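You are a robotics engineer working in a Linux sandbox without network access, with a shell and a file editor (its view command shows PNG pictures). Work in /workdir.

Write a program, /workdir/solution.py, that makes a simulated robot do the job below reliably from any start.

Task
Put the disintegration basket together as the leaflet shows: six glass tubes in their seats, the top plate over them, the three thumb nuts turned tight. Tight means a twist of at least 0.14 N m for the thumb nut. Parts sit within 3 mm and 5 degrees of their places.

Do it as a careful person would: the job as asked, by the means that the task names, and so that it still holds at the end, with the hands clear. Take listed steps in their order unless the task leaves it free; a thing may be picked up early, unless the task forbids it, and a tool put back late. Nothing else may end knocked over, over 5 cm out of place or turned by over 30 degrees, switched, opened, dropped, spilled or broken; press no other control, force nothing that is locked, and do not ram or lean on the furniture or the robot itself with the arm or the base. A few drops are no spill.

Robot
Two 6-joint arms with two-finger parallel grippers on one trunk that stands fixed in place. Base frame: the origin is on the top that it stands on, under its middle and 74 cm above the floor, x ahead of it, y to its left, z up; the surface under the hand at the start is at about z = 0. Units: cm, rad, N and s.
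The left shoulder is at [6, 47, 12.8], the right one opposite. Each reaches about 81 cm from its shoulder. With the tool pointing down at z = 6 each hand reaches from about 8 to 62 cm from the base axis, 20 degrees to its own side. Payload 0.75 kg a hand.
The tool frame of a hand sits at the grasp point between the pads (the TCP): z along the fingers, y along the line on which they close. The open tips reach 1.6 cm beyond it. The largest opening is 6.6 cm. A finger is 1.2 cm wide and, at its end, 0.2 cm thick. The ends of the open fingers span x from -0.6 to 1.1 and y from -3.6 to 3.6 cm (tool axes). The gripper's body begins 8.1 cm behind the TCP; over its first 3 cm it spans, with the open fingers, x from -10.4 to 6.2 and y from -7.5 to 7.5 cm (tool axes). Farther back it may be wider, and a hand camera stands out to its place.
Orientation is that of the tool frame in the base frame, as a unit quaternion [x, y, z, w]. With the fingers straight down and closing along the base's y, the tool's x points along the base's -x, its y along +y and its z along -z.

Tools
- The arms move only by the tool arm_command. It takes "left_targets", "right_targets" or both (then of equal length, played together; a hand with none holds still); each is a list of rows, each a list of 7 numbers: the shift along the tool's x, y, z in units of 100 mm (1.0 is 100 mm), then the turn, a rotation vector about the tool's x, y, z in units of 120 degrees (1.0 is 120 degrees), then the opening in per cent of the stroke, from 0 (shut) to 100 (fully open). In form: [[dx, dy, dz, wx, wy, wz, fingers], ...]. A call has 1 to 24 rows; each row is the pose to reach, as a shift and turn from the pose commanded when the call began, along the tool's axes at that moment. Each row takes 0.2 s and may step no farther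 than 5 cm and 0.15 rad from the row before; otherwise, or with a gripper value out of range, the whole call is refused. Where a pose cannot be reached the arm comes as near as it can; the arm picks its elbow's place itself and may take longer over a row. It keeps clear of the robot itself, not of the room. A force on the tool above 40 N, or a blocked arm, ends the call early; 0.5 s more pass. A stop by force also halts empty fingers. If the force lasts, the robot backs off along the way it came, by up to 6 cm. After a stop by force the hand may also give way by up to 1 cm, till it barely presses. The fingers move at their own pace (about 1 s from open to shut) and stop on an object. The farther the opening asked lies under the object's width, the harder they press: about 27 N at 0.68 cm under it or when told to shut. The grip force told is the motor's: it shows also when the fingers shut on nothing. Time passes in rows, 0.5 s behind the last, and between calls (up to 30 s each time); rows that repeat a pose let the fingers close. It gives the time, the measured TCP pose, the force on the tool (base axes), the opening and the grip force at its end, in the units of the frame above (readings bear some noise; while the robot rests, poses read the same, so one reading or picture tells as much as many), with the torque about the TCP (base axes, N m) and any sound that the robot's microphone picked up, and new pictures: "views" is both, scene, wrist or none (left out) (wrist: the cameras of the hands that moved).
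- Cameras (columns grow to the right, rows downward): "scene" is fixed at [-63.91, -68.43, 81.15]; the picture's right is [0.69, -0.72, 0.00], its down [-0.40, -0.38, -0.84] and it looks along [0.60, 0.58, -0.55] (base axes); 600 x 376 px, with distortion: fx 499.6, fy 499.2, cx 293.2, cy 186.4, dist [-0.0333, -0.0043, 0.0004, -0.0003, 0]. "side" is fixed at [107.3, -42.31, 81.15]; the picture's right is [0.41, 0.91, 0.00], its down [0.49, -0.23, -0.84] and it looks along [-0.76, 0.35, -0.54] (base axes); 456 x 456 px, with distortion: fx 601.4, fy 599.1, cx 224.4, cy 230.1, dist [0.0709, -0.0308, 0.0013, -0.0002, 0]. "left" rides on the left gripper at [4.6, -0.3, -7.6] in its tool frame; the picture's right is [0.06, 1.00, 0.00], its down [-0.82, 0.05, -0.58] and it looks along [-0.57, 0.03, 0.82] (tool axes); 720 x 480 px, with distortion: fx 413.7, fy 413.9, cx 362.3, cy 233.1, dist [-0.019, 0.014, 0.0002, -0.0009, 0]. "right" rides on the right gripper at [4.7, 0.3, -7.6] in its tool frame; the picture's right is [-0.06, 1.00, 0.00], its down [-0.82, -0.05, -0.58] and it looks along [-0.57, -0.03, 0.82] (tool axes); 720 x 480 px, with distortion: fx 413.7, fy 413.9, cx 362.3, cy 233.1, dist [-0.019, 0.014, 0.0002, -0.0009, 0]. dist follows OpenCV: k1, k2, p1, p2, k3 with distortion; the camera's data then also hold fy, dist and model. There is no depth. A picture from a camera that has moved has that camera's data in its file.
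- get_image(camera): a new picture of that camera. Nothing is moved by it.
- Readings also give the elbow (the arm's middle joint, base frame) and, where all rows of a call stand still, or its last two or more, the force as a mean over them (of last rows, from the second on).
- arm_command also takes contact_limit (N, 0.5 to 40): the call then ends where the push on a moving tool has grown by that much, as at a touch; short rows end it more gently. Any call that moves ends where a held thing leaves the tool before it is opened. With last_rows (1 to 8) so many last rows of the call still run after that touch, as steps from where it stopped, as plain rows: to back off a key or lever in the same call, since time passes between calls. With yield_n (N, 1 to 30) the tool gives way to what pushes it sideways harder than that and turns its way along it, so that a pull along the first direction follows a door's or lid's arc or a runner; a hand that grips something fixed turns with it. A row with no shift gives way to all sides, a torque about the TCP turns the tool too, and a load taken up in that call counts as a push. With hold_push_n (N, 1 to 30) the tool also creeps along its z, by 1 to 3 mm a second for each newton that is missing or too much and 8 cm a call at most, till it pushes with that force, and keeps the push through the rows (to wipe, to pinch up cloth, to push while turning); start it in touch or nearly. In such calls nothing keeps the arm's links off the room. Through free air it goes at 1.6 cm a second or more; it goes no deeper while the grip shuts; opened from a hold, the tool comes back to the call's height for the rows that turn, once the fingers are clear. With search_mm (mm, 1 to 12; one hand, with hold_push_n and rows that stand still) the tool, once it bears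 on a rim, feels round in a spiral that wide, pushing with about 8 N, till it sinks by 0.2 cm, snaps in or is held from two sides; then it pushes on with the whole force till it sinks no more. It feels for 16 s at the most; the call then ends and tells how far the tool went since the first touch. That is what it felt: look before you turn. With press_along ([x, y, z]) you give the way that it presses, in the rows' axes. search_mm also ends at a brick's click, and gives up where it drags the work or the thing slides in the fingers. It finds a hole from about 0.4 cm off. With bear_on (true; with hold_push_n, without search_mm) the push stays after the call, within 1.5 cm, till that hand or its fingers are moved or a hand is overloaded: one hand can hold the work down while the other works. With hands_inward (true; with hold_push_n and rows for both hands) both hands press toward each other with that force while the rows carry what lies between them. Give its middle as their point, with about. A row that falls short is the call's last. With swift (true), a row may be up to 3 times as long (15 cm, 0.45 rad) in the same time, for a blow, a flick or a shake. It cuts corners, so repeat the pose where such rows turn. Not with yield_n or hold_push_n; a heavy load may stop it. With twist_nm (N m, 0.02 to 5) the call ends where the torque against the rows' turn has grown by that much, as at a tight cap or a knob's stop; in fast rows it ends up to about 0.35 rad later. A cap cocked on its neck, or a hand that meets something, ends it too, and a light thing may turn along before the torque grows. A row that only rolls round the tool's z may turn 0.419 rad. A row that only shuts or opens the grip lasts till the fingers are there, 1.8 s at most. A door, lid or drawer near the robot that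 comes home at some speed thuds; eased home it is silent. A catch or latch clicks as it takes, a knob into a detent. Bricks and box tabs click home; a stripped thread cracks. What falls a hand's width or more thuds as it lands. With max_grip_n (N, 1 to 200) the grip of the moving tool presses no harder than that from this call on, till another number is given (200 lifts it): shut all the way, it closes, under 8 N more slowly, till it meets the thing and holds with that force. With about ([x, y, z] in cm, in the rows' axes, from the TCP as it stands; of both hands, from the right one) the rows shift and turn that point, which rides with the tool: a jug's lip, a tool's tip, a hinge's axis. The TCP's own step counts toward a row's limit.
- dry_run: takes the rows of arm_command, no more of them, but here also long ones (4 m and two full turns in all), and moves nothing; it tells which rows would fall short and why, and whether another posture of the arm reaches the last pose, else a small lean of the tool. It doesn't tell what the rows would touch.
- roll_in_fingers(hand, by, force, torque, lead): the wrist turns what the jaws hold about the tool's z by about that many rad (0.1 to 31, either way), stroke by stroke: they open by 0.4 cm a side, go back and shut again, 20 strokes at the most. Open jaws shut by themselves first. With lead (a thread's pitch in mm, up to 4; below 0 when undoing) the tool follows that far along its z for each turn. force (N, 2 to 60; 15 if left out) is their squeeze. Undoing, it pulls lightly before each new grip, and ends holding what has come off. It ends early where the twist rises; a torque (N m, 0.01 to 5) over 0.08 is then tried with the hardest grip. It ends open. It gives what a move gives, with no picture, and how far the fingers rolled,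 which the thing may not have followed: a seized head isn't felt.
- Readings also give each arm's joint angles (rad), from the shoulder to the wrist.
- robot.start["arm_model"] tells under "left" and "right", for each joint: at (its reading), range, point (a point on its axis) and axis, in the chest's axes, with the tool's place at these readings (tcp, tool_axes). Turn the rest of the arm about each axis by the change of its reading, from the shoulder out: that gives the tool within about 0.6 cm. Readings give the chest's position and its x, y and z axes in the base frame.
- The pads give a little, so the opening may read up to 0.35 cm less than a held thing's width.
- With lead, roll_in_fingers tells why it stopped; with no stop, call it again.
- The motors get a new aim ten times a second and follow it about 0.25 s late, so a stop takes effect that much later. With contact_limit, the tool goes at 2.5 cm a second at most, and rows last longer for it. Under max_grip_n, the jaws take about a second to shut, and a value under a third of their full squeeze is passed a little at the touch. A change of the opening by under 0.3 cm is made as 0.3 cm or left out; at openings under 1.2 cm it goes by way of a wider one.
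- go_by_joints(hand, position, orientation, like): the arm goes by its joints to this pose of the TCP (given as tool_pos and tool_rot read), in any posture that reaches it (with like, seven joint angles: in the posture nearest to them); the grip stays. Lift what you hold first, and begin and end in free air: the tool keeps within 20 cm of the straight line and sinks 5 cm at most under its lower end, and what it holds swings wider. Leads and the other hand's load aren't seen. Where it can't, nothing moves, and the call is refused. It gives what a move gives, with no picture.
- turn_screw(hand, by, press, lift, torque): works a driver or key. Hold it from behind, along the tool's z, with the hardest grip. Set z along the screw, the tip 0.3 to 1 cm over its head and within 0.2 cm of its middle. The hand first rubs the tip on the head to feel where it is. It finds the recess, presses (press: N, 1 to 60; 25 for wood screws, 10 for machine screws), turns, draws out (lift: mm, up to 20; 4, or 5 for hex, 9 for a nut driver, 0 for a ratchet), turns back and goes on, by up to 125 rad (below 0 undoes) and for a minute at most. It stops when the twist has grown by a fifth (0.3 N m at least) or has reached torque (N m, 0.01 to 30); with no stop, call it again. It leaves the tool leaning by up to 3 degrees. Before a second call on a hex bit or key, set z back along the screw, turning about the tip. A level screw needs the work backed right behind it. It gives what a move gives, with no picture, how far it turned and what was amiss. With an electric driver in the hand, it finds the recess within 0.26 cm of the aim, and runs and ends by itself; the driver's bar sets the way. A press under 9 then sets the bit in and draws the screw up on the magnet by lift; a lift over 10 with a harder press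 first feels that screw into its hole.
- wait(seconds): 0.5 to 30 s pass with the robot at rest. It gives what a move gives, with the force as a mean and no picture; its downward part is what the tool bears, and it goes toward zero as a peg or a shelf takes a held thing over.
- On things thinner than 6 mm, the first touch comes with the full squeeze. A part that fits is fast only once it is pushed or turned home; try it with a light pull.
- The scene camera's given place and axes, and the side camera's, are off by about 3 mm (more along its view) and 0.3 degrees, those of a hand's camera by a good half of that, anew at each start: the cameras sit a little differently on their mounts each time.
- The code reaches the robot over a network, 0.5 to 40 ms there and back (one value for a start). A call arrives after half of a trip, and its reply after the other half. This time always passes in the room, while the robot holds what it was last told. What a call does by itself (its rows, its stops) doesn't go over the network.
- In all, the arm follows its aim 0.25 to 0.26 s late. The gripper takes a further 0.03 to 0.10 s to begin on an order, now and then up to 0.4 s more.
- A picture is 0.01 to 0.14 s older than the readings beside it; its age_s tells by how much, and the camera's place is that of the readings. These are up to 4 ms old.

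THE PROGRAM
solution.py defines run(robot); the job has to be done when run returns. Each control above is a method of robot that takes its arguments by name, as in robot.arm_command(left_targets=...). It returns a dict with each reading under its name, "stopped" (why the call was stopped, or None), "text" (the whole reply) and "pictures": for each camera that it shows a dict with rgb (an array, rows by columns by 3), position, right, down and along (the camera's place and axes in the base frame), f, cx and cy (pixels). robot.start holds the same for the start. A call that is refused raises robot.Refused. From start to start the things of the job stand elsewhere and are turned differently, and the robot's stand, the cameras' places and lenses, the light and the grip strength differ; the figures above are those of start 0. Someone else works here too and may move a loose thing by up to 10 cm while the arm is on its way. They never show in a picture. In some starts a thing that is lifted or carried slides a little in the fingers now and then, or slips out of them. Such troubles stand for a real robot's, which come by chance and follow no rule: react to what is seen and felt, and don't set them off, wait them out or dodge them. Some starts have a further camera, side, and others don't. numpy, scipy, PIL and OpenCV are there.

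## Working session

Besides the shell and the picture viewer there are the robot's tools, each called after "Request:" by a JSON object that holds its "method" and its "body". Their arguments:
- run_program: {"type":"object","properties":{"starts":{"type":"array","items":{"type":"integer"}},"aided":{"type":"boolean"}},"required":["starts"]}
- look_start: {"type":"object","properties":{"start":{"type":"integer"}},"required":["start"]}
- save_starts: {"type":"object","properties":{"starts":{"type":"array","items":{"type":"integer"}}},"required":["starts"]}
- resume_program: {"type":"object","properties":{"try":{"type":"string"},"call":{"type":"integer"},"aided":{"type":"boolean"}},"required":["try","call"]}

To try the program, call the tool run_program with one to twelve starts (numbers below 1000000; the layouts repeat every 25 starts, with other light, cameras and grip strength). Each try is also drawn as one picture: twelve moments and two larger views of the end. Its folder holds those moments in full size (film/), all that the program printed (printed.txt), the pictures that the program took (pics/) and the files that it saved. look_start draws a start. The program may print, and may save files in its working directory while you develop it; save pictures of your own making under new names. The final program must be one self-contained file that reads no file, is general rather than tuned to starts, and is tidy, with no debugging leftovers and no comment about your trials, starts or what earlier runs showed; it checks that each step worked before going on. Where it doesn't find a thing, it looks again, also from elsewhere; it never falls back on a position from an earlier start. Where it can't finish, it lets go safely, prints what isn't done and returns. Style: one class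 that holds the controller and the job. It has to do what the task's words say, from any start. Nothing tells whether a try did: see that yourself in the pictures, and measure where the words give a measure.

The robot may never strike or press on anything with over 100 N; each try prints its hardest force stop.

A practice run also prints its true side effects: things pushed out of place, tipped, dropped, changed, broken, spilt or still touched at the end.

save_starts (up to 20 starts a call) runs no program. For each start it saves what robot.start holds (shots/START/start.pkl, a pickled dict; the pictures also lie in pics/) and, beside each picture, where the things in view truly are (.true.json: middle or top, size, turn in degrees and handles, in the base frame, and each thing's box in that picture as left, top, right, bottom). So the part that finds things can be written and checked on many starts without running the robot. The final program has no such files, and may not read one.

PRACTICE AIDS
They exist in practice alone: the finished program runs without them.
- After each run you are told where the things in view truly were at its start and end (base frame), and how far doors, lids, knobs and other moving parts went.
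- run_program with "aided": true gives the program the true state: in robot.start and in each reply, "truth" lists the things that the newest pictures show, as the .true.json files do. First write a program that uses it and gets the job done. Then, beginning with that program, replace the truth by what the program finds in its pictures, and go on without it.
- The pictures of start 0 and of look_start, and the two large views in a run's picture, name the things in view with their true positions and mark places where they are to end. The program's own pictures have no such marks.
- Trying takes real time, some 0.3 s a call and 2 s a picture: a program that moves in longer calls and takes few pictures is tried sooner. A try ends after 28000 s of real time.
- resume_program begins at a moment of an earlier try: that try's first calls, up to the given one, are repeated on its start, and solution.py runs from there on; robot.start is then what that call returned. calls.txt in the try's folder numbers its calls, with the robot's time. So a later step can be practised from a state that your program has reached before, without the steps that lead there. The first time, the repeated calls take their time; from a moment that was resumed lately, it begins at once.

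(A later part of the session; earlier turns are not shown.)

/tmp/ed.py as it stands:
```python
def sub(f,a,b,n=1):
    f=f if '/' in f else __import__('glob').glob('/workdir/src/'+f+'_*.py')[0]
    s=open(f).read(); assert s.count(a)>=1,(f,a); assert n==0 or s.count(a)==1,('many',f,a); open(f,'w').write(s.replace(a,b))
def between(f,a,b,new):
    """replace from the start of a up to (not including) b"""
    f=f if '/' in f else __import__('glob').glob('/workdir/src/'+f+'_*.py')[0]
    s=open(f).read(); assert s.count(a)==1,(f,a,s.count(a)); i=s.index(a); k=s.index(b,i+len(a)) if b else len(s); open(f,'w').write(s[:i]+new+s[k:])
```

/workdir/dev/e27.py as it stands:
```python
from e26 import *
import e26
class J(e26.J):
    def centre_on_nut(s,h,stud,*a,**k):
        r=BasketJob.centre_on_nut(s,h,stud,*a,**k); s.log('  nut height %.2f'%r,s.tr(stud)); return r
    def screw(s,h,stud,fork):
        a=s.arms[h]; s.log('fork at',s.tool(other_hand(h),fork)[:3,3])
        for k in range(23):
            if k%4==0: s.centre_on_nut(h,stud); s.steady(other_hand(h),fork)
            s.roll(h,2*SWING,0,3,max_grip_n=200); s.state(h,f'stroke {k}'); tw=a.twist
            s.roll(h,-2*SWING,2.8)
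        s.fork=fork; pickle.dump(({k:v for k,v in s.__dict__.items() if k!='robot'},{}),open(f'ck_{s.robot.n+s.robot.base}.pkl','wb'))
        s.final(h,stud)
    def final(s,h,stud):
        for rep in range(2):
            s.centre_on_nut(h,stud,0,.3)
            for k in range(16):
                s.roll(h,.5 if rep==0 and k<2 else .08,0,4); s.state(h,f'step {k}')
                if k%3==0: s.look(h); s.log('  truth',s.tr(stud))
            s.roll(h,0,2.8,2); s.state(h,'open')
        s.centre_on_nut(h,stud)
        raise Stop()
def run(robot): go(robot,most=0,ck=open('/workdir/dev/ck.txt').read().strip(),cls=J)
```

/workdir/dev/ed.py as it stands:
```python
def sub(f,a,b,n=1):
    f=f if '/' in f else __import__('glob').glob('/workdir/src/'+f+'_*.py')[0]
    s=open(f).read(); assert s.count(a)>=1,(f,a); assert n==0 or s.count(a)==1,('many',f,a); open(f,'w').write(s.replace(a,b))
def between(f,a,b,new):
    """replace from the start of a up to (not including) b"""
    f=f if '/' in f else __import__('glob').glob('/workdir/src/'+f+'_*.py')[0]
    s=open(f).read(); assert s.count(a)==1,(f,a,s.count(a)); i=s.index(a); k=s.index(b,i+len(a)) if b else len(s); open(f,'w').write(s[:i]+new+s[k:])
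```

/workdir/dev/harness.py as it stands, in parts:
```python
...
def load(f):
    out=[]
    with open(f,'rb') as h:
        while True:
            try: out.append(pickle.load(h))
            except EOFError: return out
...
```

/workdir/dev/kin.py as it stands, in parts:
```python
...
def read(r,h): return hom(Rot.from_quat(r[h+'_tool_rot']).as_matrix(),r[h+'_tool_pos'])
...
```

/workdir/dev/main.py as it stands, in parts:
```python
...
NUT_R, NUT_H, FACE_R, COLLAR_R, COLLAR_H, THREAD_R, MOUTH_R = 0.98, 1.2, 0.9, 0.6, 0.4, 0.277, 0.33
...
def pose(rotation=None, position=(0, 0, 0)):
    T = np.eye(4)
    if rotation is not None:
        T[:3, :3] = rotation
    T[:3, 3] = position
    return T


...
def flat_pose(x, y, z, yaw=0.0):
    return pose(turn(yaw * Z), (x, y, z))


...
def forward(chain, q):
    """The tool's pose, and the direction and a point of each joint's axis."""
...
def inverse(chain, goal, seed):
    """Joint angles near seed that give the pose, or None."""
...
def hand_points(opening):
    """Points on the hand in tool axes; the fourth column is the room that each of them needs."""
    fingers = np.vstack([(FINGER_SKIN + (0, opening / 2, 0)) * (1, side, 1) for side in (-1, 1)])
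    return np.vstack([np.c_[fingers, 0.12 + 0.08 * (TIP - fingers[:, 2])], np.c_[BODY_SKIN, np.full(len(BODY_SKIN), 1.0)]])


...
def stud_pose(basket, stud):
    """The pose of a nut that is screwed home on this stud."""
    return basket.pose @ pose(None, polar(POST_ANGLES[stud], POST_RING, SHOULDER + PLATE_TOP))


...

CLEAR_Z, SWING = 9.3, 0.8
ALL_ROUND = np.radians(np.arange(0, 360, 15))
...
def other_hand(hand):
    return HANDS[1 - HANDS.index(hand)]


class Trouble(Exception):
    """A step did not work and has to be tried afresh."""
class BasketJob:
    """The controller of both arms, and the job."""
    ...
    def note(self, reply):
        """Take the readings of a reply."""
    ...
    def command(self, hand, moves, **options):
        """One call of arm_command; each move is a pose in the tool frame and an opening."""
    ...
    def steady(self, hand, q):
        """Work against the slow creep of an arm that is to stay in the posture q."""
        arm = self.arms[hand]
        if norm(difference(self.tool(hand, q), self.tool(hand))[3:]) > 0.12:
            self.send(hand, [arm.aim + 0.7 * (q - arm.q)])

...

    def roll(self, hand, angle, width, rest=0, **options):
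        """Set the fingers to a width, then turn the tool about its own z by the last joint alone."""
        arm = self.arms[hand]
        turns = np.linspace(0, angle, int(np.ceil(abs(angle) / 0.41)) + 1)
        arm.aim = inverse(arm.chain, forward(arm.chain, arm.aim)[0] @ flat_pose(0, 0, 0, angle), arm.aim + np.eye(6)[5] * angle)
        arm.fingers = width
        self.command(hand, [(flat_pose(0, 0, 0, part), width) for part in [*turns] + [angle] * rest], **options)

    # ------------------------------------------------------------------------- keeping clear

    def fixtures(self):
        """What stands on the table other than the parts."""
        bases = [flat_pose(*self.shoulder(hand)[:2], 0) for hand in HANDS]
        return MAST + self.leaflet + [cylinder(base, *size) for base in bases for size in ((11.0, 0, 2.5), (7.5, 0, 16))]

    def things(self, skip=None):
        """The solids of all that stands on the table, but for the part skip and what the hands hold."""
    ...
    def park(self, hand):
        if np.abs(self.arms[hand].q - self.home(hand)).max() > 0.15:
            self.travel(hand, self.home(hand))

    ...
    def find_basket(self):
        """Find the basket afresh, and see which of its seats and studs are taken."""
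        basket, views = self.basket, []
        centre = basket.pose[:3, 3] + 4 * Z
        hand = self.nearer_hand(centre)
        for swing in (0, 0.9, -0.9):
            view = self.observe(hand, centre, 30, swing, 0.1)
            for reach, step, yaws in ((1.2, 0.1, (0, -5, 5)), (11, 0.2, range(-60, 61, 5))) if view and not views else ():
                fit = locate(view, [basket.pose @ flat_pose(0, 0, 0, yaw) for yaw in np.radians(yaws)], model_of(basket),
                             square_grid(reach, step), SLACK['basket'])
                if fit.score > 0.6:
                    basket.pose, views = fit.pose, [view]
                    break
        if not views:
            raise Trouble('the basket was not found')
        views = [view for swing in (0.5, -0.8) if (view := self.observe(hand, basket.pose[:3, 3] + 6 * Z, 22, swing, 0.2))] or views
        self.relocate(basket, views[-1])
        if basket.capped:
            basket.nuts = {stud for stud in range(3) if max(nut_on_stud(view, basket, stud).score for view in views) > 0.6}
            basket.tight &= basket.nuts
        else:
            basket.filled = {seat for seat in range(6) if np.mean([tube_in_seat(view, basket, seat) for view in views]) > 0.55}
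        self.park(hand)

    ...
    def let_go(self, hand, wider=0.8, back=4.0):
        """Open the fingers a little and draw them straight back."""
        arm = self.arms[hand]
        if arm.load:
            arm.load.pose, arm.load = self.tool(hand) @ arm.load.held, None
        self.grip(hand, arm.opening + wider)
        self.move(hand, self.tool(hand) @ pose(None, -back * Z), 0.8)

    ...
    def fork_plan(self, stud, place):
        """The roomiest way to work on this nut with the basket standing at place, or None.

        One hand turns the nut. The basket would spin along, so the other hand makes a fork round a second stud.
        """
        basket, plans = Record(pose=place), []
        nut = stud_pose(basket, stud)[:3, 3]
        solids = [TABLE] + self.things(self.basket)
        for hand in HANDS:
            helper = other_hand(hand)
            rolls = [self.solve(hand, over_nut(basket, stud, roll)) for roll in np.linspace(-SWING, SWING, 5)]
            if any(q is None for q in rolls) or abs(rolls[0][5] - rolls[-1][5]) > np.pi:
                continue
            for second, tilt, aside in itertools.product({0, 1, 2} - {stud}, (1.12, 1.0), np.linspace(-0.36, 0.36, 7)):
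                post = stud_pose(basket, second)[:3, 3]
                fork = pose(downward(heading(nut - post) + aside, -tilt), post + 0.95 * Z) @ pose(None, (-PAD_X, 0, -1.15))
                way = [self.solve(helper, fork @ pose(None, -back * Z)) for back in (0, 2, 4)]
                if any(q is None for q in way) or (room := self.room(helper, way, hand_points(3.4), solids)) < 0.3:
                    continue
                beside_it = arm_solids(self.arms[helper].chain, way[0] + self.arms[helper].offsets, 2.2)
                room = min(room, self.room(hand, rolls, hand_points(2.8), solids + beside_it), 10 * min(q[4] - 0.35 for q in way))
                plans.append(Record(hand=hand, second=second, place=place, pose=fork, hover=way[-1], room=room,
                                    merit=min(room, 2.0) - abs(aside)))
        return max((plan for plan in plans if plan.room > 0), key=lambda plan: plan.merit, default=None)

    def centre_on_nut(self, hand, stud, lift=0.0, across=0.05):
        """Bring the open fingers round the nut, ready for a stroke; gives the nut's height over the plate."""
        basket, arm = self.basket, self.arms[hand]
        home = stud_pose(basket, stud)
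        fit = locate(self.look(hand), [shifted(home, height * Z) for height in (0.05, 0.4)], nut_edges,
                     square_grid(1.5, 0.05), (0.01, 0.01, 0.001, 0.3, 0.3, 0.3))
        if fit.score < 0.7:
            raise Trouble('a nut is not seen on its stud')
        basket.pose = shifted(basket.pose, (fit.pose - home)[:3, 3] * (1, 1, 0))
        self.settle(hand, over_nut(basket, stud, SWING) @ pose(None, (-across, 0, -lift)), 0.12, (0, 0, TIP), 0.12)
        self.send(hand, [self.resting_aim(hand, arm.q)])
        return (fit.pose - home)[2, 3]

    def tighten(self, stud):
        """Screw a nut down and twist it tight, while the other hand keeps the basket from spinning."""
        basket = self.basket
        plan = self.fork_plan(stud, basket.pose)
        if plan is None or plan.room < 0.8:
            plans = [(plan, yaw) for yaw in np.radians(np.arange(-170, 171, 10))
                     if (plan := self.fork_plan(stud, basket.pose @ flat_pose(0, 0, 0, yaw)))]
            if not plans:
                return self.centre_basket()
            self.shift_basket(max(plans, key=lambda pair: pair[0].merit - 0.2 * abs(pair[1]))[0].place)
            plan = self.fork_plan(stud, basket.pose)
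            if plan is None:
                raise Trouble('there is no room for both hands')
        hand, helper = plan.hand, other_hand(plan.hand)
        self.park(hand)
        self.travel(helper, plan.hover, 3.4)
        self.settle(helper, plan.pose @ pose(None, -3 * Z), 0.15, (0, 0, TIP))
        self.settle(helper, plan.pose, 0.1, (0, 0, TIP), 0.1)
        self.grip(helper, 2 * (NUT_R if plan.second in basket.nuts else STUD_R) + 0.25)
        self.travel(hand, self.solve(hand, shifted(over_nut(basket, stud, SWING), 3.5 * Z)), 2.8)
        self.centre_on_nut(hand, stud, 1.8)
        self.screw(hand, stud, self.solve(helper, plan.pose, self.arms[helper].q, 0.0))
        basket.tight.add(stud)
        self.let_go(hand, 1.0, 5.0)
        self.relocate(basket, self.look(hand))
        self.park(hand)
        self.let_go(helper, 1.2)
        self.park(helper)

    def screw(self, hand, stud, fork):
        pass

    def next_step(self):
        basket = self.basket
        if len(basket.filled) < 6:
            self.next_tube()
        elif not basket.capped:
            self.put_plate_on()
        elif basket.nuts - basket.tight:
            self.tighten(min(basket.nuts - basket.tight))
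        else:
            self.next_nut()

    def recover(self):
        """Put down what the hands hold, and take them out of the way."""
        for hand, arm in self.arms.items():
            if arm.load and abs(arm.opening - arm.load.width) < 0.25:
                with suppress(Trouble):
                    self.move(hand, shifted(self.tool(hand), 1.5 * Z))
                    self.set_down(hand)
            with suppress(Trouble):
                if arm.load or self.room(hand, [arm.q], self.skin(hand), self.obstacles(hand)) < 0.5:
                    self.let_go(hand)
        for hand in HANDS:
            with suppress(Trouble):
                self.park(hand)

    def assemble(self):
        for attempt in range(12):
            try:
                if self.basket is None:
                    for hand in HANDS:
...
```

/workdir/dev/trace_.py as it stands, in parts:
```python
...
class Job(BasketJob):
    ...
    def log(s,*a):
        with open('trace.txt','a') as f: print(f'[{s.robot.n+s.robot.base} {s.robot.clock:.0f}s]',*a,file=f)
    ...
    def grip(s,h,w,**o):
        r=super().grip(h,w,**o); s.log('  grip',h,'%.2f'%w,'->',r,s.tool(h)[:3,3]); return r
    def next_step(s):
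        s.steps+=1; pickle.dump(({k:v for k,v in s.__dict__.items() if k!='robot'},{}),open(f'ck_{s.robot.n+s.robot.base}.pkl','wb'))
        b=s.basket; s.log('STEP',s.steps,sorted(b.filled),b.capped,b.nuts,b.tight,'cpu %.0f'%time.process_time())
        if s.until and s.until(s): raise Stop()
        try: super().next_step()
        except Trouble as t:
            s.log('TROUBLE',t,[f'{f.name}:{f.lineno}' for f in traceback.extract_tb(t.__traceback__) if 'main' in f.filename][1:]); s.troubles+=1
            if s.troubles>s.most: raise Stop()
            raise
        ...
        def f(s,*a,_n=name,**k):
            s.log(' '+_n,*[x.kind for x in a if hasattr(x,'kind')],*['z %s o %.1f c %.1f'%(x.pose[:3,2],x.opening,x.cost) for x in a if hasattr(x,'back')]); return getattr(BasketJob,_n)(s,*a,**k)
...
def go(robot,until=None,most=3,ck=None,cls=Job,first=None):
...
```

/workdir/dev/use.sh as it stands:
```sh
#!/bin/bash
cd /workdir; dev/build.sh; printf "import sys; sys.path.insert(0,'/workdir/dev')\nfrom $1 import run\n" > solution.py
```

```bash
cd /workdir; cp -r src bak/src_ctx6; cat > /tmp/e.py <<'EOF'
import sys; sys.path.insert(0,'/workdir/dev')
from ed import *
between('p5','    def roll(self, hand, angle, width','    # ------------------------------------------------------------------------- keeping clear','''    def roll(self, hand, angle, width, pace=0.41, rest=0, **options):
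        """Set the fingers to a width, then turn the tool about its own z by the last joint alone."""
        arm = self.arms[hand]
        turns = np.linspace(0, angle, int(np.ceil(abs(angle) / pace)) + 1)
        arm.aim = inverse(arm.chain, forward(arm.chain, arm.aim)[0] @ flat_pose(0, 0, 0, angle), arm.aim + np.eye(6)[5] * angle)
        arm.fingers = width
        self.command(hand, [(flat_pose(0, 0, 0, part), width) for part in [*turns] + [angle] * rest], **options)

''')
sub('p8','def centre_on_nut(self, hand, stud, lift=0.0, across=0.05):','def centre_on_nut(self, hand, stud, lift=0.0):')
sub('p8','pose(None, (-across, 0, -lift))','pose(None, (-0.15, 0, -lift))')
between('p8','        basket.tight.add(stud)\n','    def next_step','''        basket.tight.add(stud)
        for arm in (hand, helper):
            self.let_go(arm, 1.0, 4.5)
            self.park(arm)
        self.find_basket()

    def stroke(self, hand, twist):
        """Grip the nut and turn it; gives whether the twist grew by so much on the way."""
        try:
            self.roll(hand, 2 * SWING, 0, 0.27, 2, twist_nm=twist)
        except Trouble as stop:
            if 'torque' not in str(stop):
                raise
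            return True
        return False

    def screw(self, hand, stud, fork):
        """Turn the nut until it is down and tight; the other arm is to stay in the posture fork."""
        arm, hard, astray = self.arms[hand], 0, True
        for count in range(45):
            if astray or count % 3 == 0:
                self.steady(other_hand(hand), fork)
                self.centre_on_nut(hand, stud)
            stopped = self.stroke(hand, max(0.155, 0.185 - 0.012 * hard))
            if abs(arm.opening - 2 * NUT_R + 0.14) > 0.25:
                raise Trouble('the fingers missed the nut')
            astray = stopped or arm.twist > 0.1
            if stopped:
                self.grip(hand, NUT_OPENING)
                if self.centre_on_nut(hand, stud) < 0.15:
                    return
            else:
                self.roll(hand, -2 * SWING, NUT_OPENING)
            hard += astray
            if hard > 4:
                break
        raise Trouble('a nut does not come tight')

''')
sub('p8','hand_points(2.8), solids + beside_it','hand_points(NUT_OPENING), solids + beside_it')
sub('p8','3.5 * Z)), 2.8)','3.5 * Z)), NUT_OPENING)')
sub('p5','CLEAR_Z, SWING = 9.3, 0.8','CLEAR_Z, SWING, NUT_OPENING = 9.3, 0.8, 2.8')
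sub('p6','((1.2, 0.1, (0, -5, 5)), (11, 0.2, range(-60, 61, 5)))','((2.0, 0.1, range(-30, 31, 5)), (11, 0.2, range(-60, 61, 5)))')
EOF
python3 /tmp/e.py; cat >> dev/trace_.py <<'EOF'
def _tr(s,stud):
    p=stud_pose(s.basket,stud)[:3,3]
    T=[t for t in s.robot.truth or [] if t['name']=='thumb nut']; F=[t for t in s.robot.truth or [] if 'frame' in t['name'] or t['name']=='basket top plate']
    t=min(T,key=lambda t:norm(t['centre']-p)) if T else None
    return (t and (t['centre'],t['yaw'],t['tilt'])),[(f['centre'],f['yaw']) for f in F[:1]]
def _centre(s,h,stud,*a,**k):
    r=BasketJob.centre_on_nut(s,h,stud,*a,**k); s.log('  nut height %.2f'%r,_tr(s,stud)); return r
def _stroke(s,h,tw):
    q=s.arms[h].q[5]; r=BasketJob.stroke(s,h,tw); a=s.arms[h]
    s.log('  stroke',r,'ask %.3f twist %.3f turned %.2f'%(tw,a.twist,a.q[5]-q),'open',a.opening); return r
def _note(s,r):
    if hasattr(s,'robot') and hasattr(s.robot,'base'):
        L=[l for l in r.get('text','').split('\n') if any(w in l for w in ('crack','sound','click','hear','thud'))]
        if L: s.log('   TEXT',L)
    return BasketJob.note(s,r)
Job.centre_on_nut=_centre; Job.stroke=_stroke; Job.note=_note
EOF
cat > dev/e30.py <<'EOF'
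from trace_ import *
def run(robot): go(robot,most=2,ck=open('/workdir/dev/ck.txt').read().strip())
EOF
cat > dev/e31.py <<'EOF'
from trace_ import *
def run(robot): go(robot,most=4)
EOF
echo /workdir/runs/026_start6/ck_391.pkl > dev/ck.txt; dev/use.sh e30; cat dev/harness.py
```

```text
import pickle, time, os
import numpy as np
class Proxy:
    """logs every call; pictures are not kept (they lie in pics/)"""
    def __init__(s,robot,name='log.pkl'):
        s.r=robot; s.start=robot.start; s.Refused=robot.Refused; s.n=0; s.f=open(name,'wb'); s.truth=robot.start.get('truth'); s.t0=time.time(); s.clock=0
        s.put(('start',{},s.slim(robot.start)))
    def slim(s,r):
        r=dict(r)
        if 'pictures' in r: r['pictures']={c:{k:v for k,v in p.items() if k!='rgb'} for c,p in r['pictures'].items()}
        return r
    def put(s,x): pickle.dump(x,s.f); s.f.flush()
    def __getattr__(s,name):
        def call(**k):
            try: r=getattr(s.r,name)(**k)
            except s.Refused as e:
                s.put((name,k,dict(refused=str(e)))); raise
            s.n+=1; s.put((name,k,s.slim(r))); s.clock=r.get('clock',s.clock)
            if r.get('truth'): s.truth=r['truth']
            return r
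        return call
def load(f):
    out=[]
    with open(f,'rb') as h:
        while True:
            try: out.append(pickle.load(h))
            except EOFError: return out
def slimview(v):
    import copy
    v=copy.copy(v)
    for a in ('layers','free','slopes'):
        if hasattr(v,a): delattr(v,a)
    return v
def save(j,R,tag,**extra):
    d={k:v for k,v in j.__dict__.items() if k!='robot'}
    pickle.dump((d,extra),open(f'ck_{tag}.pkl','wb')); print('checkpoint',tag,'call',R.n)
def restore(cls,R,path):
    j=cls.__new__(cls); d,extra=pickle.load(open(path,'rb')); j.__dict__.update(d); j.robot=R
    return j,extra
def overlay(v,T,model,im=None):
    import main,cv2
    im=v.rgb[:,:,::-1].copy() if im is None else im
    M,E,px,n=main.visible_edges(main.prepared(v),T,model)
    if len(E):
        off,ok=main.search_edges(v,px,n,E[:,9],3)
        for p,g in zip(px,ok&(abs(off)<1+.5*(abs(E[:,9])>1))): im[int(round(p[1])),int(round(p[0]))]=(0,255,0) if g else (0,0,255)
    return im
def pack(v):
    import cv2
    v=slimview(v); v.png=cv2.imencode('.png',v.rgb)[1]; del v.rgb; return v
def unpack(v):
    import cv2
    if not hasattr(v,'rgb'): v.rgb=cv2.imdecode(v.png,1)
    return v
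def true_pose(t):
    """pose of a part from its truth record (axis direction unknown for tilted ones)"""
    import main
    c=np.array(t['centre']); h={'basket tube':3.9,'thumb nut':.6,'basket top plate':2.35,'basket frame':4.6}[t['name']]
    R=main.turn(np.radians(t['yaw'])*main.Z)
    return main.pose(R,c-h*main.Z)
def true_foot(L):
    import main
    t=[t for t in L if 'leaf' in t['name']][0]; y=np.radians(t['yaw']+90); c=np.array(t['centre'])*(1,1,0)
    return main.flat_pose(*(c-9.65*main.polar(y)),y)
DATA={s:f'/workdir/runs/017_start{s}' for s in (0,6,15,17)}; DATA.update({s:f'/workdir/runs/018_start{s}' for s in (1,4,10,14,21,22,23,24)})
def views(s,tags=('cal','survey')):
    V=pickle.load(open(DATA[s]+'/views.pkl','rb'))
    return [unpack(v) for v in V if (v.tag if isinstance(v.tag,str) else v.tag[0]) in tags]
def shift(s):
    import lay
    d,_=pickle.load(open(DATA[s]+'/ck_cal.pkl','rb'))
    return np.r_[d['frame'].pose[:2,3]-[t['centre'] for t in lay.layout(s) if t['name']=='basket frame'][0][:2],0]
```

Request:
{"method": "resume_program", "body": {"try": "runs/026_start6", "call": 391, "aided": true}}

```text
start 6: the program ran to its end; ended at 850 s after 249 calls; force stops 0; side effects: none; picture: runs/031_start6/film.png
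truly, at the start (base frame, cm): basket frame middle [15.1, 5.2, 4.6], turned -17.0 degrees; basket tube middle [4.3, 26.8, 3.9], turned -127.0 degrees; basket tube middle [3.4, 17.7, 1.2], turned 90.0 degrees; basket tube middle [13.1, 18.0, 4.7], turned -93.0 degrees; basket tube middle [18.1, 36.4, 1.2], turned -4.0 degrees; basket tube middle [17.2, 22.4, 4.7], turned -117.0 degrees; basket tube middle [18.7, 17.7, 4.7], turned -93.0 degrees; basket top plate middle [13.8, -18.8, 3.2], turned -60.0 degrees; thumb nut middle [5.3, -30.6, 0.6], turned -127.0 degrees; thumb nut middle [14.9, -36.4, 0.6], turned 82.0 degrees; thumb nut middle [19.4, -32.6, 1.4], turned -87.0 degrees; basket leaflet middle [43.8, 1.8, 13.3], turned -108.0 degrees; top plate holder middle [15.0, -25.5, 0.4], turned -90.0 degrees; basket tube holder middle [15.4, 23.7, 1.0], turned -93.0 degrees
truly, at the end (base frame, cm): basket frame middle [17.7, 2.9, 4.6], turned -27.0 degrees; basket tube middle [20.3, 1.6, 4.3], turned -139.0 degrees; basket tube middle [17.6, 5.8, 4.3], turned 166.0 degrees; basket tube middle [15.2, 4.2, 4.3], turned -134.0 degrees; basket tube middle [15.3, 1.3, 4.3], turned -50.0 degrees; basket tube middle [17.9, 0.0, 4.3], turned -52.0 degrees; basket tube middle [20.1, 4.5, 4.3], turned -135.0 degrees; basket top plate middle [17.7, 2.9, 9.9], turned -27.0 degrees; thumb nut middle [5.3, -30.6, 0.6], turned -127.0 degrees; thumb nut middle [14.9, -36.4, 0.6], turned 82.0 degrees; thumb nut middle [19.9, -0.4, 8.8], turned -42.0 degrees; top plate holder middle [15.0, -25.5, 0.4], turned -90.0 degrees; basket tube holder middle [15.4, 23.7, 1.0], turned -93.0 degrees; basket leaflet middle [43.8, 1.8, 13.3], turned -108.0 degrees
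Looking again: there is no room for the hand
END (6, True, {1}, {1}) troubles 3 calls 249 sim 850 real 618 cpu 23
```

```bash
cd /workdir; cut -c1-220 runs/031_start6/trace.txt | tail -100
```

```text
[391 0s] STEP 14 [0, 1, 2, 3, 4, 5] True {1} set() cpu 0
[391 0s]  tighten
[408 488s]   grip left 0.73 -> 0.66 [19.1   6.61  9.74]
[414 495s]   nut height 0.46 (([20.4, -0.8, 9.3], -5.0, 0), [([17.9, 2.2, 4.6], -20.0)])
[419 499s]   nut height 0.45 (([20.4, -0.8, 9.3], -5.0, 0), [([17.9, 2.2, 4.6], -20.0)])
[420 502s]   stroke False ask 0.185 twist 0.074 turned 1.59 open 1.83
[422 506s]   stroke False ask 0.185 twist 0.034 turned 1.59 open 1.87
[424 510s]   stroke False ask 0.185 twist 0.065 turned 1.59 open 1.83
[428 514s]   nut height 0.40 (([20.6, -0.8, 9.2], 82.0, 0), [([18.0, 2.2, 4.6], -20.0)])
[429 516s]   stroke False ask 0.185 twist -0.007 turned 1.59 open 1.87
[431 521s]   stroke False ask 0.185 twist 0.051 turned 1.58 open 1.83
[433 525s]   stroke False ask 0.185 twist 0.048 turned 1.58 open 1.87
[436 528s]   nut height 0.36 (([20.7, -0.8, 9.2], 171.0, 0), [([18.1, 2.2, 4.6], -19.0)])
[437 530s]   stroke False ask 0.185 twist 0.074 turned 1.59 open 1.83
[439 535s]   stroke False ask 0.185 twist 0.053 turned 1.58 open 1.87
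[441 539s]   stroke False ask 0.185 twist 0.096 turned 1.59 open 1.8
[445 543s]   nut height 0.31 (([20.7, -0.8, 9.1], -98.0, 0), [([18.1, 2.2, 4.6], -19.0)])
[446 545s]   stroke False ask 0.185 twist 0.088 turned 1.59 open 1.87
[448 549s]   stroke False ask 0.185 twist 0.015 turned 1.58 open 1.83
[450 554s]   stroke False ask 0.185 twist 0.051 turned 1.58 open 1.87
[454 557s]   nut height 0.24 (([20.8, -0.8, 9.0], -10.0, 0), [([18.2, 2.2, 4.6], -18.0)])
[455 560s]   stroke False ask 0.185 twist 0.001 turned 1.60 open 1.85
[457 564s]   stroke False ask 0.185 twist 0.005 turned 1.59 open 1.87
[459 568s]   stroke False ask 0.185 twist 0.089 turned 1.58 open 1.87
[463 572s]   nut height 0.17 (([20.9, -0.7, 9.0], 76.0, 0), [([18.2, 2.2, 4.6], -18.0)])
[464 574s]   stroke False ask 0.185 twist 0.084 turned 1.59 open 1.85
[466 579s]   stroke False ask 0.185 twist 0.006 turned 1.59 open 1.87
[468 584s]   stroke False ask 0.185 twist 0.078 turned 1.58 open 1.83
[473 588s]   nut height 0.11 (([20.9, -0.8, 8.9], 161.0, 0), [([18.3, 2.1, 4.6], -17.0)])
[474 591s]   stroke False ask 0.185 twist 0.018 turned 1.59 open 1.87
[476 596s]   stroke False ask 0.185 twist 0.075 turned 1.58 open 1.8
[478 601s]   stroke False ask 0.185 twist 0.065 turned 1.58 open 1.87
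[482 605s]   nut height 0.04 (([21.0, -0.8, 8.9], -114.0, 0), [([18.3, 2.1, 4.6], -16.0)])
[483 607s]   stroke False ask 0.185 twist 0.065 turned 1.59 open 1.83
[485 612s]   stroke False ask 0.185 twist 0.068 turned 1.58 open 1.87
[487 619s]   stroke False ask 0.185 twist 0.126 turned 1.58 open 1.8
[492 624s]   nut height -0.01 (([20.6, -0.7, 8.8], -22.0, 0), [([18.1, 2.3, 4.6], -21.0)])
[493 626s]   stroke True ask 0.173 twist -0.094 turned 0.71 open 1.83
[495 628s]   grip right 2.80 -> 2.82 [20.11 -0.73 10.35]
[501 633s]   nut height -0.03 (([19.9, -0.4, 8.8], -42.0, 0), [([17.7, 2.9, 4.6], -27.0)])
[503 636s]   grip right 3.82 -> 3.83 [19.86 -0.47 10.45]
[508 645s]   grip left 1.66 -> 1.67 [19.8   6.71 10.09]
[521 669s]   see basket [17.59  2.69  0.  ] d [ 0.39  0.06  0.03 -0.03] 0.88/279 err [-0.09 -0.22 -0.02] t0
[522 673s] STEP 15 [0, 1, 2, 3, 4, 5] True {1} {1} cpu 3
[528 685s] TROUBLE there is no room for the hand ['next_nut:1836', 'best:1569']
[528 685s]  recover
[529 690s] survey
[577 751s]   see basket [17.61  2.67  0.01] d [ 0.39  0.07  0.01 -0.01] 0.91/279 err [-0.07 -0.25 -0.01] t0
[578 754s]   found 8 [('b', 17.6, 2.7, 4.6, 1.0), ('n', 5.1, -31.2, 0.6, 0.4099999964237213), ('n', 14.8, -36.2, 0.6, 0.3400000035762787)]
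[578 754s] STEP 16 [0, 1, 2, 3, 4, 5] True {1} {1} cpu 12
[584 767s] TROUBLE there is no room for the hand ['next_nut:1836', 'best:1569']
[584 767s]  recover
[585 772s] survey
[633 834s]   see basket [17.62  2.7   0.02] d [ 0.03  0.06  0.02 -0.04] 0.90/279 err [-0.07 -0.22 -0.01] t0
[634 837s]   found 8 [('b', 17.6, 2.7, 4.6, 1.0), ('n', 5.2, -31.2, 0.6, 0.41999998688697815), ('n', 14.6, -36.5, 0.6, 0.36000001430511475)]
[634 837s] STEP 17 [0, 1, 2, 3, 4, 5] True {1} {1} cpu 20
[640 850s] TROUBLE there is no room for the hand ['next_nut:1836', 'best:1569']
```

```bash
cd /workdir; for r in 027 028 029 030; do echo == $r; grep -E "step|truth|nut height|stroke 2[0-9]|final|stop" runs/${r}_start6/trace.txt | tail -60 | sed -E 's/ F \[.*//' | cut -c1-130; done | head -170
```

```text
== 027
[408 490s]   nut height 0.46 (([20.4, -0.8, 9.3], -5.0, 0), [([17.9, 2.2, 4.6], -20.0)])
[412 492s]   nut height 0.42 (([20.4, -0.8, 9.3], -5.0, 0), [([17.9, 2.2, 4.6], -20.0)])
[422 509s]   nut height 0.39 (([20.5, -0.8, 9.2], -6.0, 0), [([18.0, 2.2, 4.6], -20.0)])
[434 528s]   nut height 0.32 (([20.6, -0.9, 9.1], -7.0, 0), [([18.0, 2.1, 4.6], -20.0)])
[444 546s]   nut height 0.24 (([20.5, -1.0, 9.0], -6.0, 0), [([18.0, 2.1, 4.6], -21.0)])
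[454 564s]   nut height 0.16 (([20.6, -0.9, 9.0], -7.0, 0), [([18.0, 2.1, 4.6], -20.0)])
[464 582s]   nut height 0.07 (([20.5, -1.0, 8.9], -8.0, 0), [([18.0, 2.0, 4.6], -20.0)])
[465 584s]    stroke 20 twist 0.047 lag 12.1 open 1.87
[467 588s]    stroke 21 twist 0.043 lag 7.1 open 1.94
[469 593s]    stroke 22 twist 0.037 lag 14.1 open 1.87
[471 597s]    stroke 23 twist 0.128 lag 17.1 open 1.87
[474 600s]   nut height 0.02 (([20.6, -1.0, 8.8], 14.0, 0), [([18.0, 2.0, 4.6], -20.0)])
[475 602s]    step 0 twist 0.051 lag 12.9 open 1.94
[476 603s]    step 1 twist 0.025 lag 12.9 open 1.87
[477 604s]    step 2 twist 0.091 lag 13.9 open 1.87
[478 605s]    step 3 twist 0.114 lag 12.9 open 1.91
[479 606s]    step 4 twist 0.091 lag 8.9 open 1.94
[480 607s]    step 5 twist 0.063 lag 7.0 open 1.87
[481 608s]    step 6 twist 0.016 lag 8.0 open 1.85
[482 610s] TROUBLE stopped in row 2 (right hand): the held thing left the tool; the commanded pose is now the measured one ['tight
[547 698s]   nut height 0.55 (([20.7, -2.2, 8.8], -3.0, 0), [([18.5, 1.1, 4.6], -26.0)])
[557 705s]   nut height 0.33 (([20.7, -2.2, 8.8], -3.0, 0), [([18.5, 1.1, 4.6], -26.0)])
[574 734s]   nut height 0.09 (([20.6, -1.0, 8.8], -2.0, 0), [([18.3, 2.2, 4.6], -25.0)])
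[591 764s]   nut height 0.04 (([21.3, -1.2, 8.8], 5.0, 0), [([18.6, 1.8, 4.6], -18.0)])
[594 771s] TROUBLE stopped in row 5 (right hand): the held thing left the tool; the commanded pose is now the measured one ['tight
== 028
[407 489s]   nut height 0.47 (([20.4, -0.8, 9.3], -5.0, 0), [([17.9, 2.2, 4.6], -20.0)])
[410 491s]   nut height 0.47 (([20.4, -0.8, 9.3], -5.0, 0), [([17.9, 2.2, 4.6], -20.0)])
[421 510s]   nut height 0.38 (([20.5, -0.9, 9.2], -9.0, 0), [([18.0, 2.2, 4.6], -20.0)])
[434 530s]   nut height 0.31 (([20.6, -0.9, 9.1], -13.0, 0), [([18.1, 2.2, 4.6], -21.0)])
[445 549s]   nut height 0.23 (([20.6, -0.8, 9.0], -18.0, 0), [([18.1, 2.2, 4.6], -21.0)])
[457 569s]   nut height 0.18 (([20.5, -0.8, 9.0], -22.0, 0), [([18.0, 2.3, 4.6], -22.0)])
[468 587s]   nut height 0.07 (([20.4, -0.7, 8.9], -24.0, 0), [([18.0, 2.4, 4.6], -22.0)])
[469 590s]    stroke 20 twist 0.079 lag 8.8 open 1.87
[471 594s]    stroke 21 twist 0.033 lag 5.8 open 1.8
[473 598s]    stroke 22 twist 0.074 lag 10.8 open 1.87
[477 601s]   nut height -0.00 (([20.3, -0.7, 8.8], 65.0, 0), [([17.9, 2.4, 4.6], -23.0)])
[478 603s]    step 0 twist 0.090 lag 7.6 open 1.83
[479 603s]   truth (([20.3, -0.6, 8.8], 37.0, 0), [([17.9, 2.5, 4.6], -23.0)])
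[480 605s]    step 1 twist 0.044 lag 8.7 open 1.83
[481 607s]    step 2 twist 0.098 lag 11.7 open 1.83
[482 609s]    step 3 twist 0.066 lag 15.8 open 1.83
[483 609s]   truth (([20.3, -0.5, 8.8], 1.0, 0), [([17.9, 2.6, 4.6], -23.0)])
[484 610s]    step 4 twist 0.074 lag 11.8 open 1.83
[485 612s]    step 5 twist 0.120 lag 17.8 open 1.83
[486 614s]    step 6 twist 0.062 lag 14.8 open 1.83
[487 614s]   truth (([20.2, -0.5, 8.8], -12.0, 0), [([17.9, 2.7, 4.6], -24.0)])
[488 616s]    step 7 twist 0.094 lag 13.9 open 1.83
[489 617s]    step 8 twist 0.094 lag 17.9 open 1.83
[490 619s]    step 9 twist 0.070 lag 16.9 open 1.83
[491 619s]   truth (([20.1, -0.4, 8.8], -24.0, 0), [([17.8, 2.8, 4.6], -26.0)])
[492 621s]    step 10 twist 0.165 lag 13.9 open 1.83
[493 622s]    step 11 twist 0.178 lag 62.0 open 1.83
[494 623s]    step 12 twist 0.139 lag 142.0 open 1.83
[495 623s]   truth (([20.0, -0.4, 8.8], -30.0, 0), [([17.8, 2.9, 4.6], -27.0)])
[496 624s]    step 13 twist 0.156 lag 220.0 open 1.83
[497 625s]    step 14 twist 0.186 lag 300.0 open 1.83
[498 626s]    step 15 twist 0.133 lag 380.1 open 1.83
[499 626s]   truth (([20.1, -0.4, 8.8], -31.0, 0), [([17.9, 2.8, 4.6], -26.0)])
[509 644s]   nut height -0.06 (([20.5, -0.5, 8.8], -27.0, 0), [([18.0, 2.6, 4.6], -22.0)])
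[510 646s]    step 0 twist 0.119 lag 372.0 open 1.87
[511 646s]   truth (([20.1, -0.6, 8.8], -30.0, 0), [([17.9, 2.6, 4.6], -25.0)])
[512 647s]    step 1 twist 0.172 lag 379.0 open 1.87
[513 649s]    step 2 twist 0.160 lag 380.0 open 1.87
[514 651s]    step 3 twist 0.152 lag 377.0 open 1.87
[515 651s]   truth (([19.8, -0.4, 8.8], -40.0, 0), [([17.8, 3.0, 4.6], -29.0)])
[516 652s]    step 4 twist 0.132 lag 376.0 open 1.87
[517 654s]    step 5 twist 0.104 lag 374.0 open 1.87
[518 656s]    step 6 twist 0.064 lag 371.0 open 1.8
[519 656s]   truth (([19.8, -0.3, 8.8], -41.0, 0), [([17.8, 3.1, 4.6], -29.0)])
[520 658s]    step 7 twist 0.120 lag 374.0 open 1.8
[521 659s]    step 8 twist 0.144 lag 380.0 open 1.8
[522 661s]    step 9 twist 0.113 lag 377.0 open 1.8
[523 661s]   truth (([19.5, 0.0, 8.8], -46.0, 0), [([17.6, 3.4, 4.6], -32.0)])
[524 663s]    step 10 twist 0.166 lag 387.0 open 1.8
[525 664s]    step 11 twist 0.145 lag 381.0 open 1.8
[526 666s]    step 12 twist -0.021 lag 365.1 open 1.5
[527 666s]   truth (([19.5, 0.3, 8.8], -44.0, 0), [([17.4, 3.6, 4.6], -28.0)])
[528 668s] TROUBLE stopped in row 3 (right hand): the held thing left the tool; the commanded pose is now the measured one ['tight
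== 029
[477 601s]   nut height 0.00 (([20.3, -0.7, 8.8], 65.0, 0), [([17.9, 2.4, 4.6], -23.0)])
[478 604s]    tw 0.1 rolled 1.58 no stop twist 0.180 lag 21.0 open 1.83
[479 604s]   truth (([20.3, -0.5, 8.8], -22.0, 0), [([17.9, 2.7, 4.6], -24.0)])
[483 607s]   nut height 0.03 (([20.3, -0.5, 8.8], -22.0, 0), [([17.9, 2.7, 4.6], -24.0)])
[485 610s]    tw 0.14 rolled 0.82 stopped in row 4 (right hand): the torque grew by the amount asked; the commanded pose is now th
[486 610s]   truth (([19.5, 0.1, 8.8], -49.0, 0), [([17.4, 3.5, 4.6], -29.0)])
[493 616s]   nut height -0.01 (([19.5, 0.1, 8.8], -49.0, 0), [([17.4, 3.5, 4.6], -29.0)])
[495 619s]    tw 0.18 rolled 0.55 stopped in row 4 (right hand): the torque grew by the amount asked; the commanded pose is now th
[496 619s]   truth (([18.7, 0.4, 8.8], -68.0, 0), [([17.1, 4.0, 4.6], -36.0)])
[501 623s]   nut height -0.02 (([18.7, 0.4, 8.8], -68.0, 0), [([17.1, 4.0, 4.6], -36.0)])
[503 626s]    tw 0.22 rolled 0.97 stopped in row 5 (right hand): the torque grew by the amount asked; the commanded pose is now th
[504 626s]   truth (([17.4, 1.4, 8.8], -89.0, 0), [([17.1, 5.4, 4.6], -55.0)])
== 030grep: runs/030_start6/trace.txt: No such file or directory
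```

```bash
cd /workdir; cat dev/e29.py; ls runs/030_start6 runs/028_start6 | head -30; cat runs/030_start6/printed.txt | cut -c1-200 | head -30
```

```text
from e27 import *
import e27
class J(e27.J):
    def slow(s,h,angle,n,**o):
        a=s.arms[h]; a.aim=inverse(a.chain,forward(a.chain,a.aim)[0]@flat_pose(0,0,0,angle),a.aim+np.eye(6)[5]*angle); a.fingers=0
        s.command(h,[(flat_pose(0,0,0,p),0) for p in np.linspace(0,angle,n+1)],**o)
    def rel(s):
        (c,y,_),[(f,fy)]=s.tr(1); return (y-fy+180)%360-180,c[:2],fy
    def final(s,h,stud):
        a=s.arms[h]; out=open('/workdir/dev/tw.txt','a'); c=BasketJob.centre_on_nut
        for lift,across in eval(open('/workdir/dev/var.txt').read()):
            print('variant',lift,across,file=out)
            for k in range(4):
                c(s,h,stud,lift,across); s.steady(other_hand(h),s.fork); q=a.q[5]; ang=1.6 if k==0 else .8
                try: s.slow(h,ang,12); txt=''
                except Trouble as t: txt=str(t)[:60]
                tw=a.twist; lag=(a.aim-a.q)[5]*1000; v=s.look(h)
                f=locate(v,[stud_pose(s.basket,stud)],nut_edges,square_grid(1.5,.05),(.01,.01,.001,.3,.3,.3))
                print('  rel',s.rel(),'twist %.2f lag %.0f open'%(tw,lag),a.opening,'nut in tool',(inv(v.tool)@f.pose)[:3,3],txt,file=out,flush=True)
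                s.roll(h,q-a.q[5],2.8)
            for k in range(2):
                c(s,h,stud,0,.3); s.roll(h,.8,2.8); s.slow(h,-.8,8); s.roll(h,0,2.8)
def run(robot): go(robot,most=0,ck='/workdir/runs/028_start6/ck_474.pkl',cls=J,first=lambda j:j.final('right',1))
runs/028_start6:
calls.txt
ck_391.pkl
ck_474.pkl
film
film.png
log.pkl
pics
printed.txt
solution.py
trace.txt
views.pkl

runs/030_start6:
calls.txt
film
film.png
log.pkl
pics
printed.txt
solution.py
views.pkl
Traceback (most recent call last):
  File "/workdir/dev/e29.py", line 23, in run
    def run(robot): go(robot,most=0,ck='/workdir/runs/028_start6/ck_474.pkl',cls=J,first=lambda j:j.final('right',1))
                    ~~^^^^^^^^^^^^^^^^^^^^^^^^^^^^^^^^^^^^^^^^^^^^^^^^^^^^^^^^^^^^^^^^^^^^^^^^^^^^^^^^^^^^^^^^^^^^^^^
  File "/workdir/dev/trace_.py", line 60, in go
    if first: first(j); raise Stop()
              ~~~~~^^^
  File "/workdir/dev/e29.py", line 23, in <lambda>
    def run(robot): go(robot,most=0,ck='/workdir/runs/028_start6/ck_474.pkl',cls=J,first=lambda j:j.final('right',1))
                                                                                                  ~~~~~~~^^^^^^^^^^^
  File "/workdir/dev/e29.py", line 22, in final
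    c(s,h,stud,0,.3); s.roll(h,.8,2.8); s.slow(h,-.8,8); s.roll(h,0,2.8)
    ~^^^^^^^^^^^^^^^
  File "/workdir/dev/main.py", line 1887, in centre_on_nut
    raise Trouble('a nut is not seen on its stud')
main.Trouble: a nut is not seen on its stud
```

```bash
cd /workdir; cat dev/tw.txt | cut -c1-200; cat dev/var.txt; sed -n 490,500p runs/031_start6/calls.txt | cut -c1-200; python3 - <<'EOF'
import sys; sys.path.insert(0,'/workdir/dev')
from harness import *
L=load('runs/031_start6/log.pkl')
for i,(n,k,r) in enumerate(L):
    if r.get('stopped'): print(i,n,{a:b for a,b in k.items() if 'targets' not in a}); print(r['text'])
EOF
```

```text
variant 0 0.3
  rel (3.0, [20.1, -0.4], -25.0) twist 0.17 lag 21 open 1.83 nut in tool [ 0.22 -0.01  2.2 ] 
  rel (-12.0, [19.3, 0.2], -34.0) twist 0.23 lag 29 open 1.8 nut in tool [ 0.6  -0.01  2.23] 
  rel (-32.0, [18.0, 0.8], -46.0) twist 0.38 lag 34 open 1.83 nut in tool [ 0.5  -0.    2.09] 
  rel (-47.0, [16.8, 1.4], -57.0) twist 0.25 lag 30 open 1.87 nut in tool [ 0.39 -0.01  2.18] 
variant -0.3 0.3
  rel (-47.0, [17.5, 1.5], -50.0) twist 0.03 lag 7 open 1.83 nut in tool [ 0.28 -0.01  1.86] 
  rel (-47.0, [16.9, 2.2], -73.0) twist 0.09 lag 14 open 1.8 nut in tool [ 0.64 -0.01  1.94] 
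  rel (-61.0, [15.9, 2.7], -93.0) twist 0.21 lag 25 open 1.83 nut in tool [ 0.32 -0.01  1.88] 
  rel (-61.0, [14.6, 3.7], -130.0) twist 0.10 lag 17 open 1.8 nut in tool [ 1.02 -0.01  1.87] 
[(0,.3),(-.3,.3),(0,.05)]
490 621.8 s arm_command
491 622.7 s arm_command
492 623.5 s arm_command
493 625.5 s arm_command
494 626.2 s arm_command
495 627.5 s arm_command
496 627.6 s get_image
497 629.8 s arm_command
498 630.7 s arm_command
499 631.6 s arm_command
500 632.5 s arm_command
102 arm_command {'twist_nm': np.float64(0.173)}
clock: 625.5
left_tool_pos: [18.21, 6.7, 9.01]
left_tool_rot: [0.639, 0.574, -0.376, 0.349]
left_contact_force: [1.4, -0.3, 2.0]
left_ft_torque: [0.26, -0.15, -0.01]
left_opening: 0.66
left_grasp_force: 0.4
left_joint angles: [1.028, 0.079, 0.0, 2.405, 2.053, 0.628, -2.498]
left_elbow: [10.3, 39.91, 42.21]
right_tool_pos: [20.05, -0.74, 10.48]
right_tool_rot: [0.366, 0.93, 0.0, -0.012]
right_contact_force: [-1.2, -3.8, -0.3]
right_ft_torque: [0.25, -0.05, -0.1]
right_opening: 1.83
right_grasp_force: 33.1
right_joint angles: [1.265, 0.473, 0.0, 1.311, 0.026, 1.354, 2.011]
right_elbow: [11.69, -28.91, 36.8]
right joints allow a turn about the tool's z of: [1.047, -5.061]
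chest position: [-0.01, 0.0, 12.81]
chest axes: [[1.0, 0.0, 0.0], [0.0, 1.0, 0.0], [0.0, 0.0, 1.0]]
stopped in row 5 (right hand): the torque grew by the amount asked; the commanded pose is now the measured one
```

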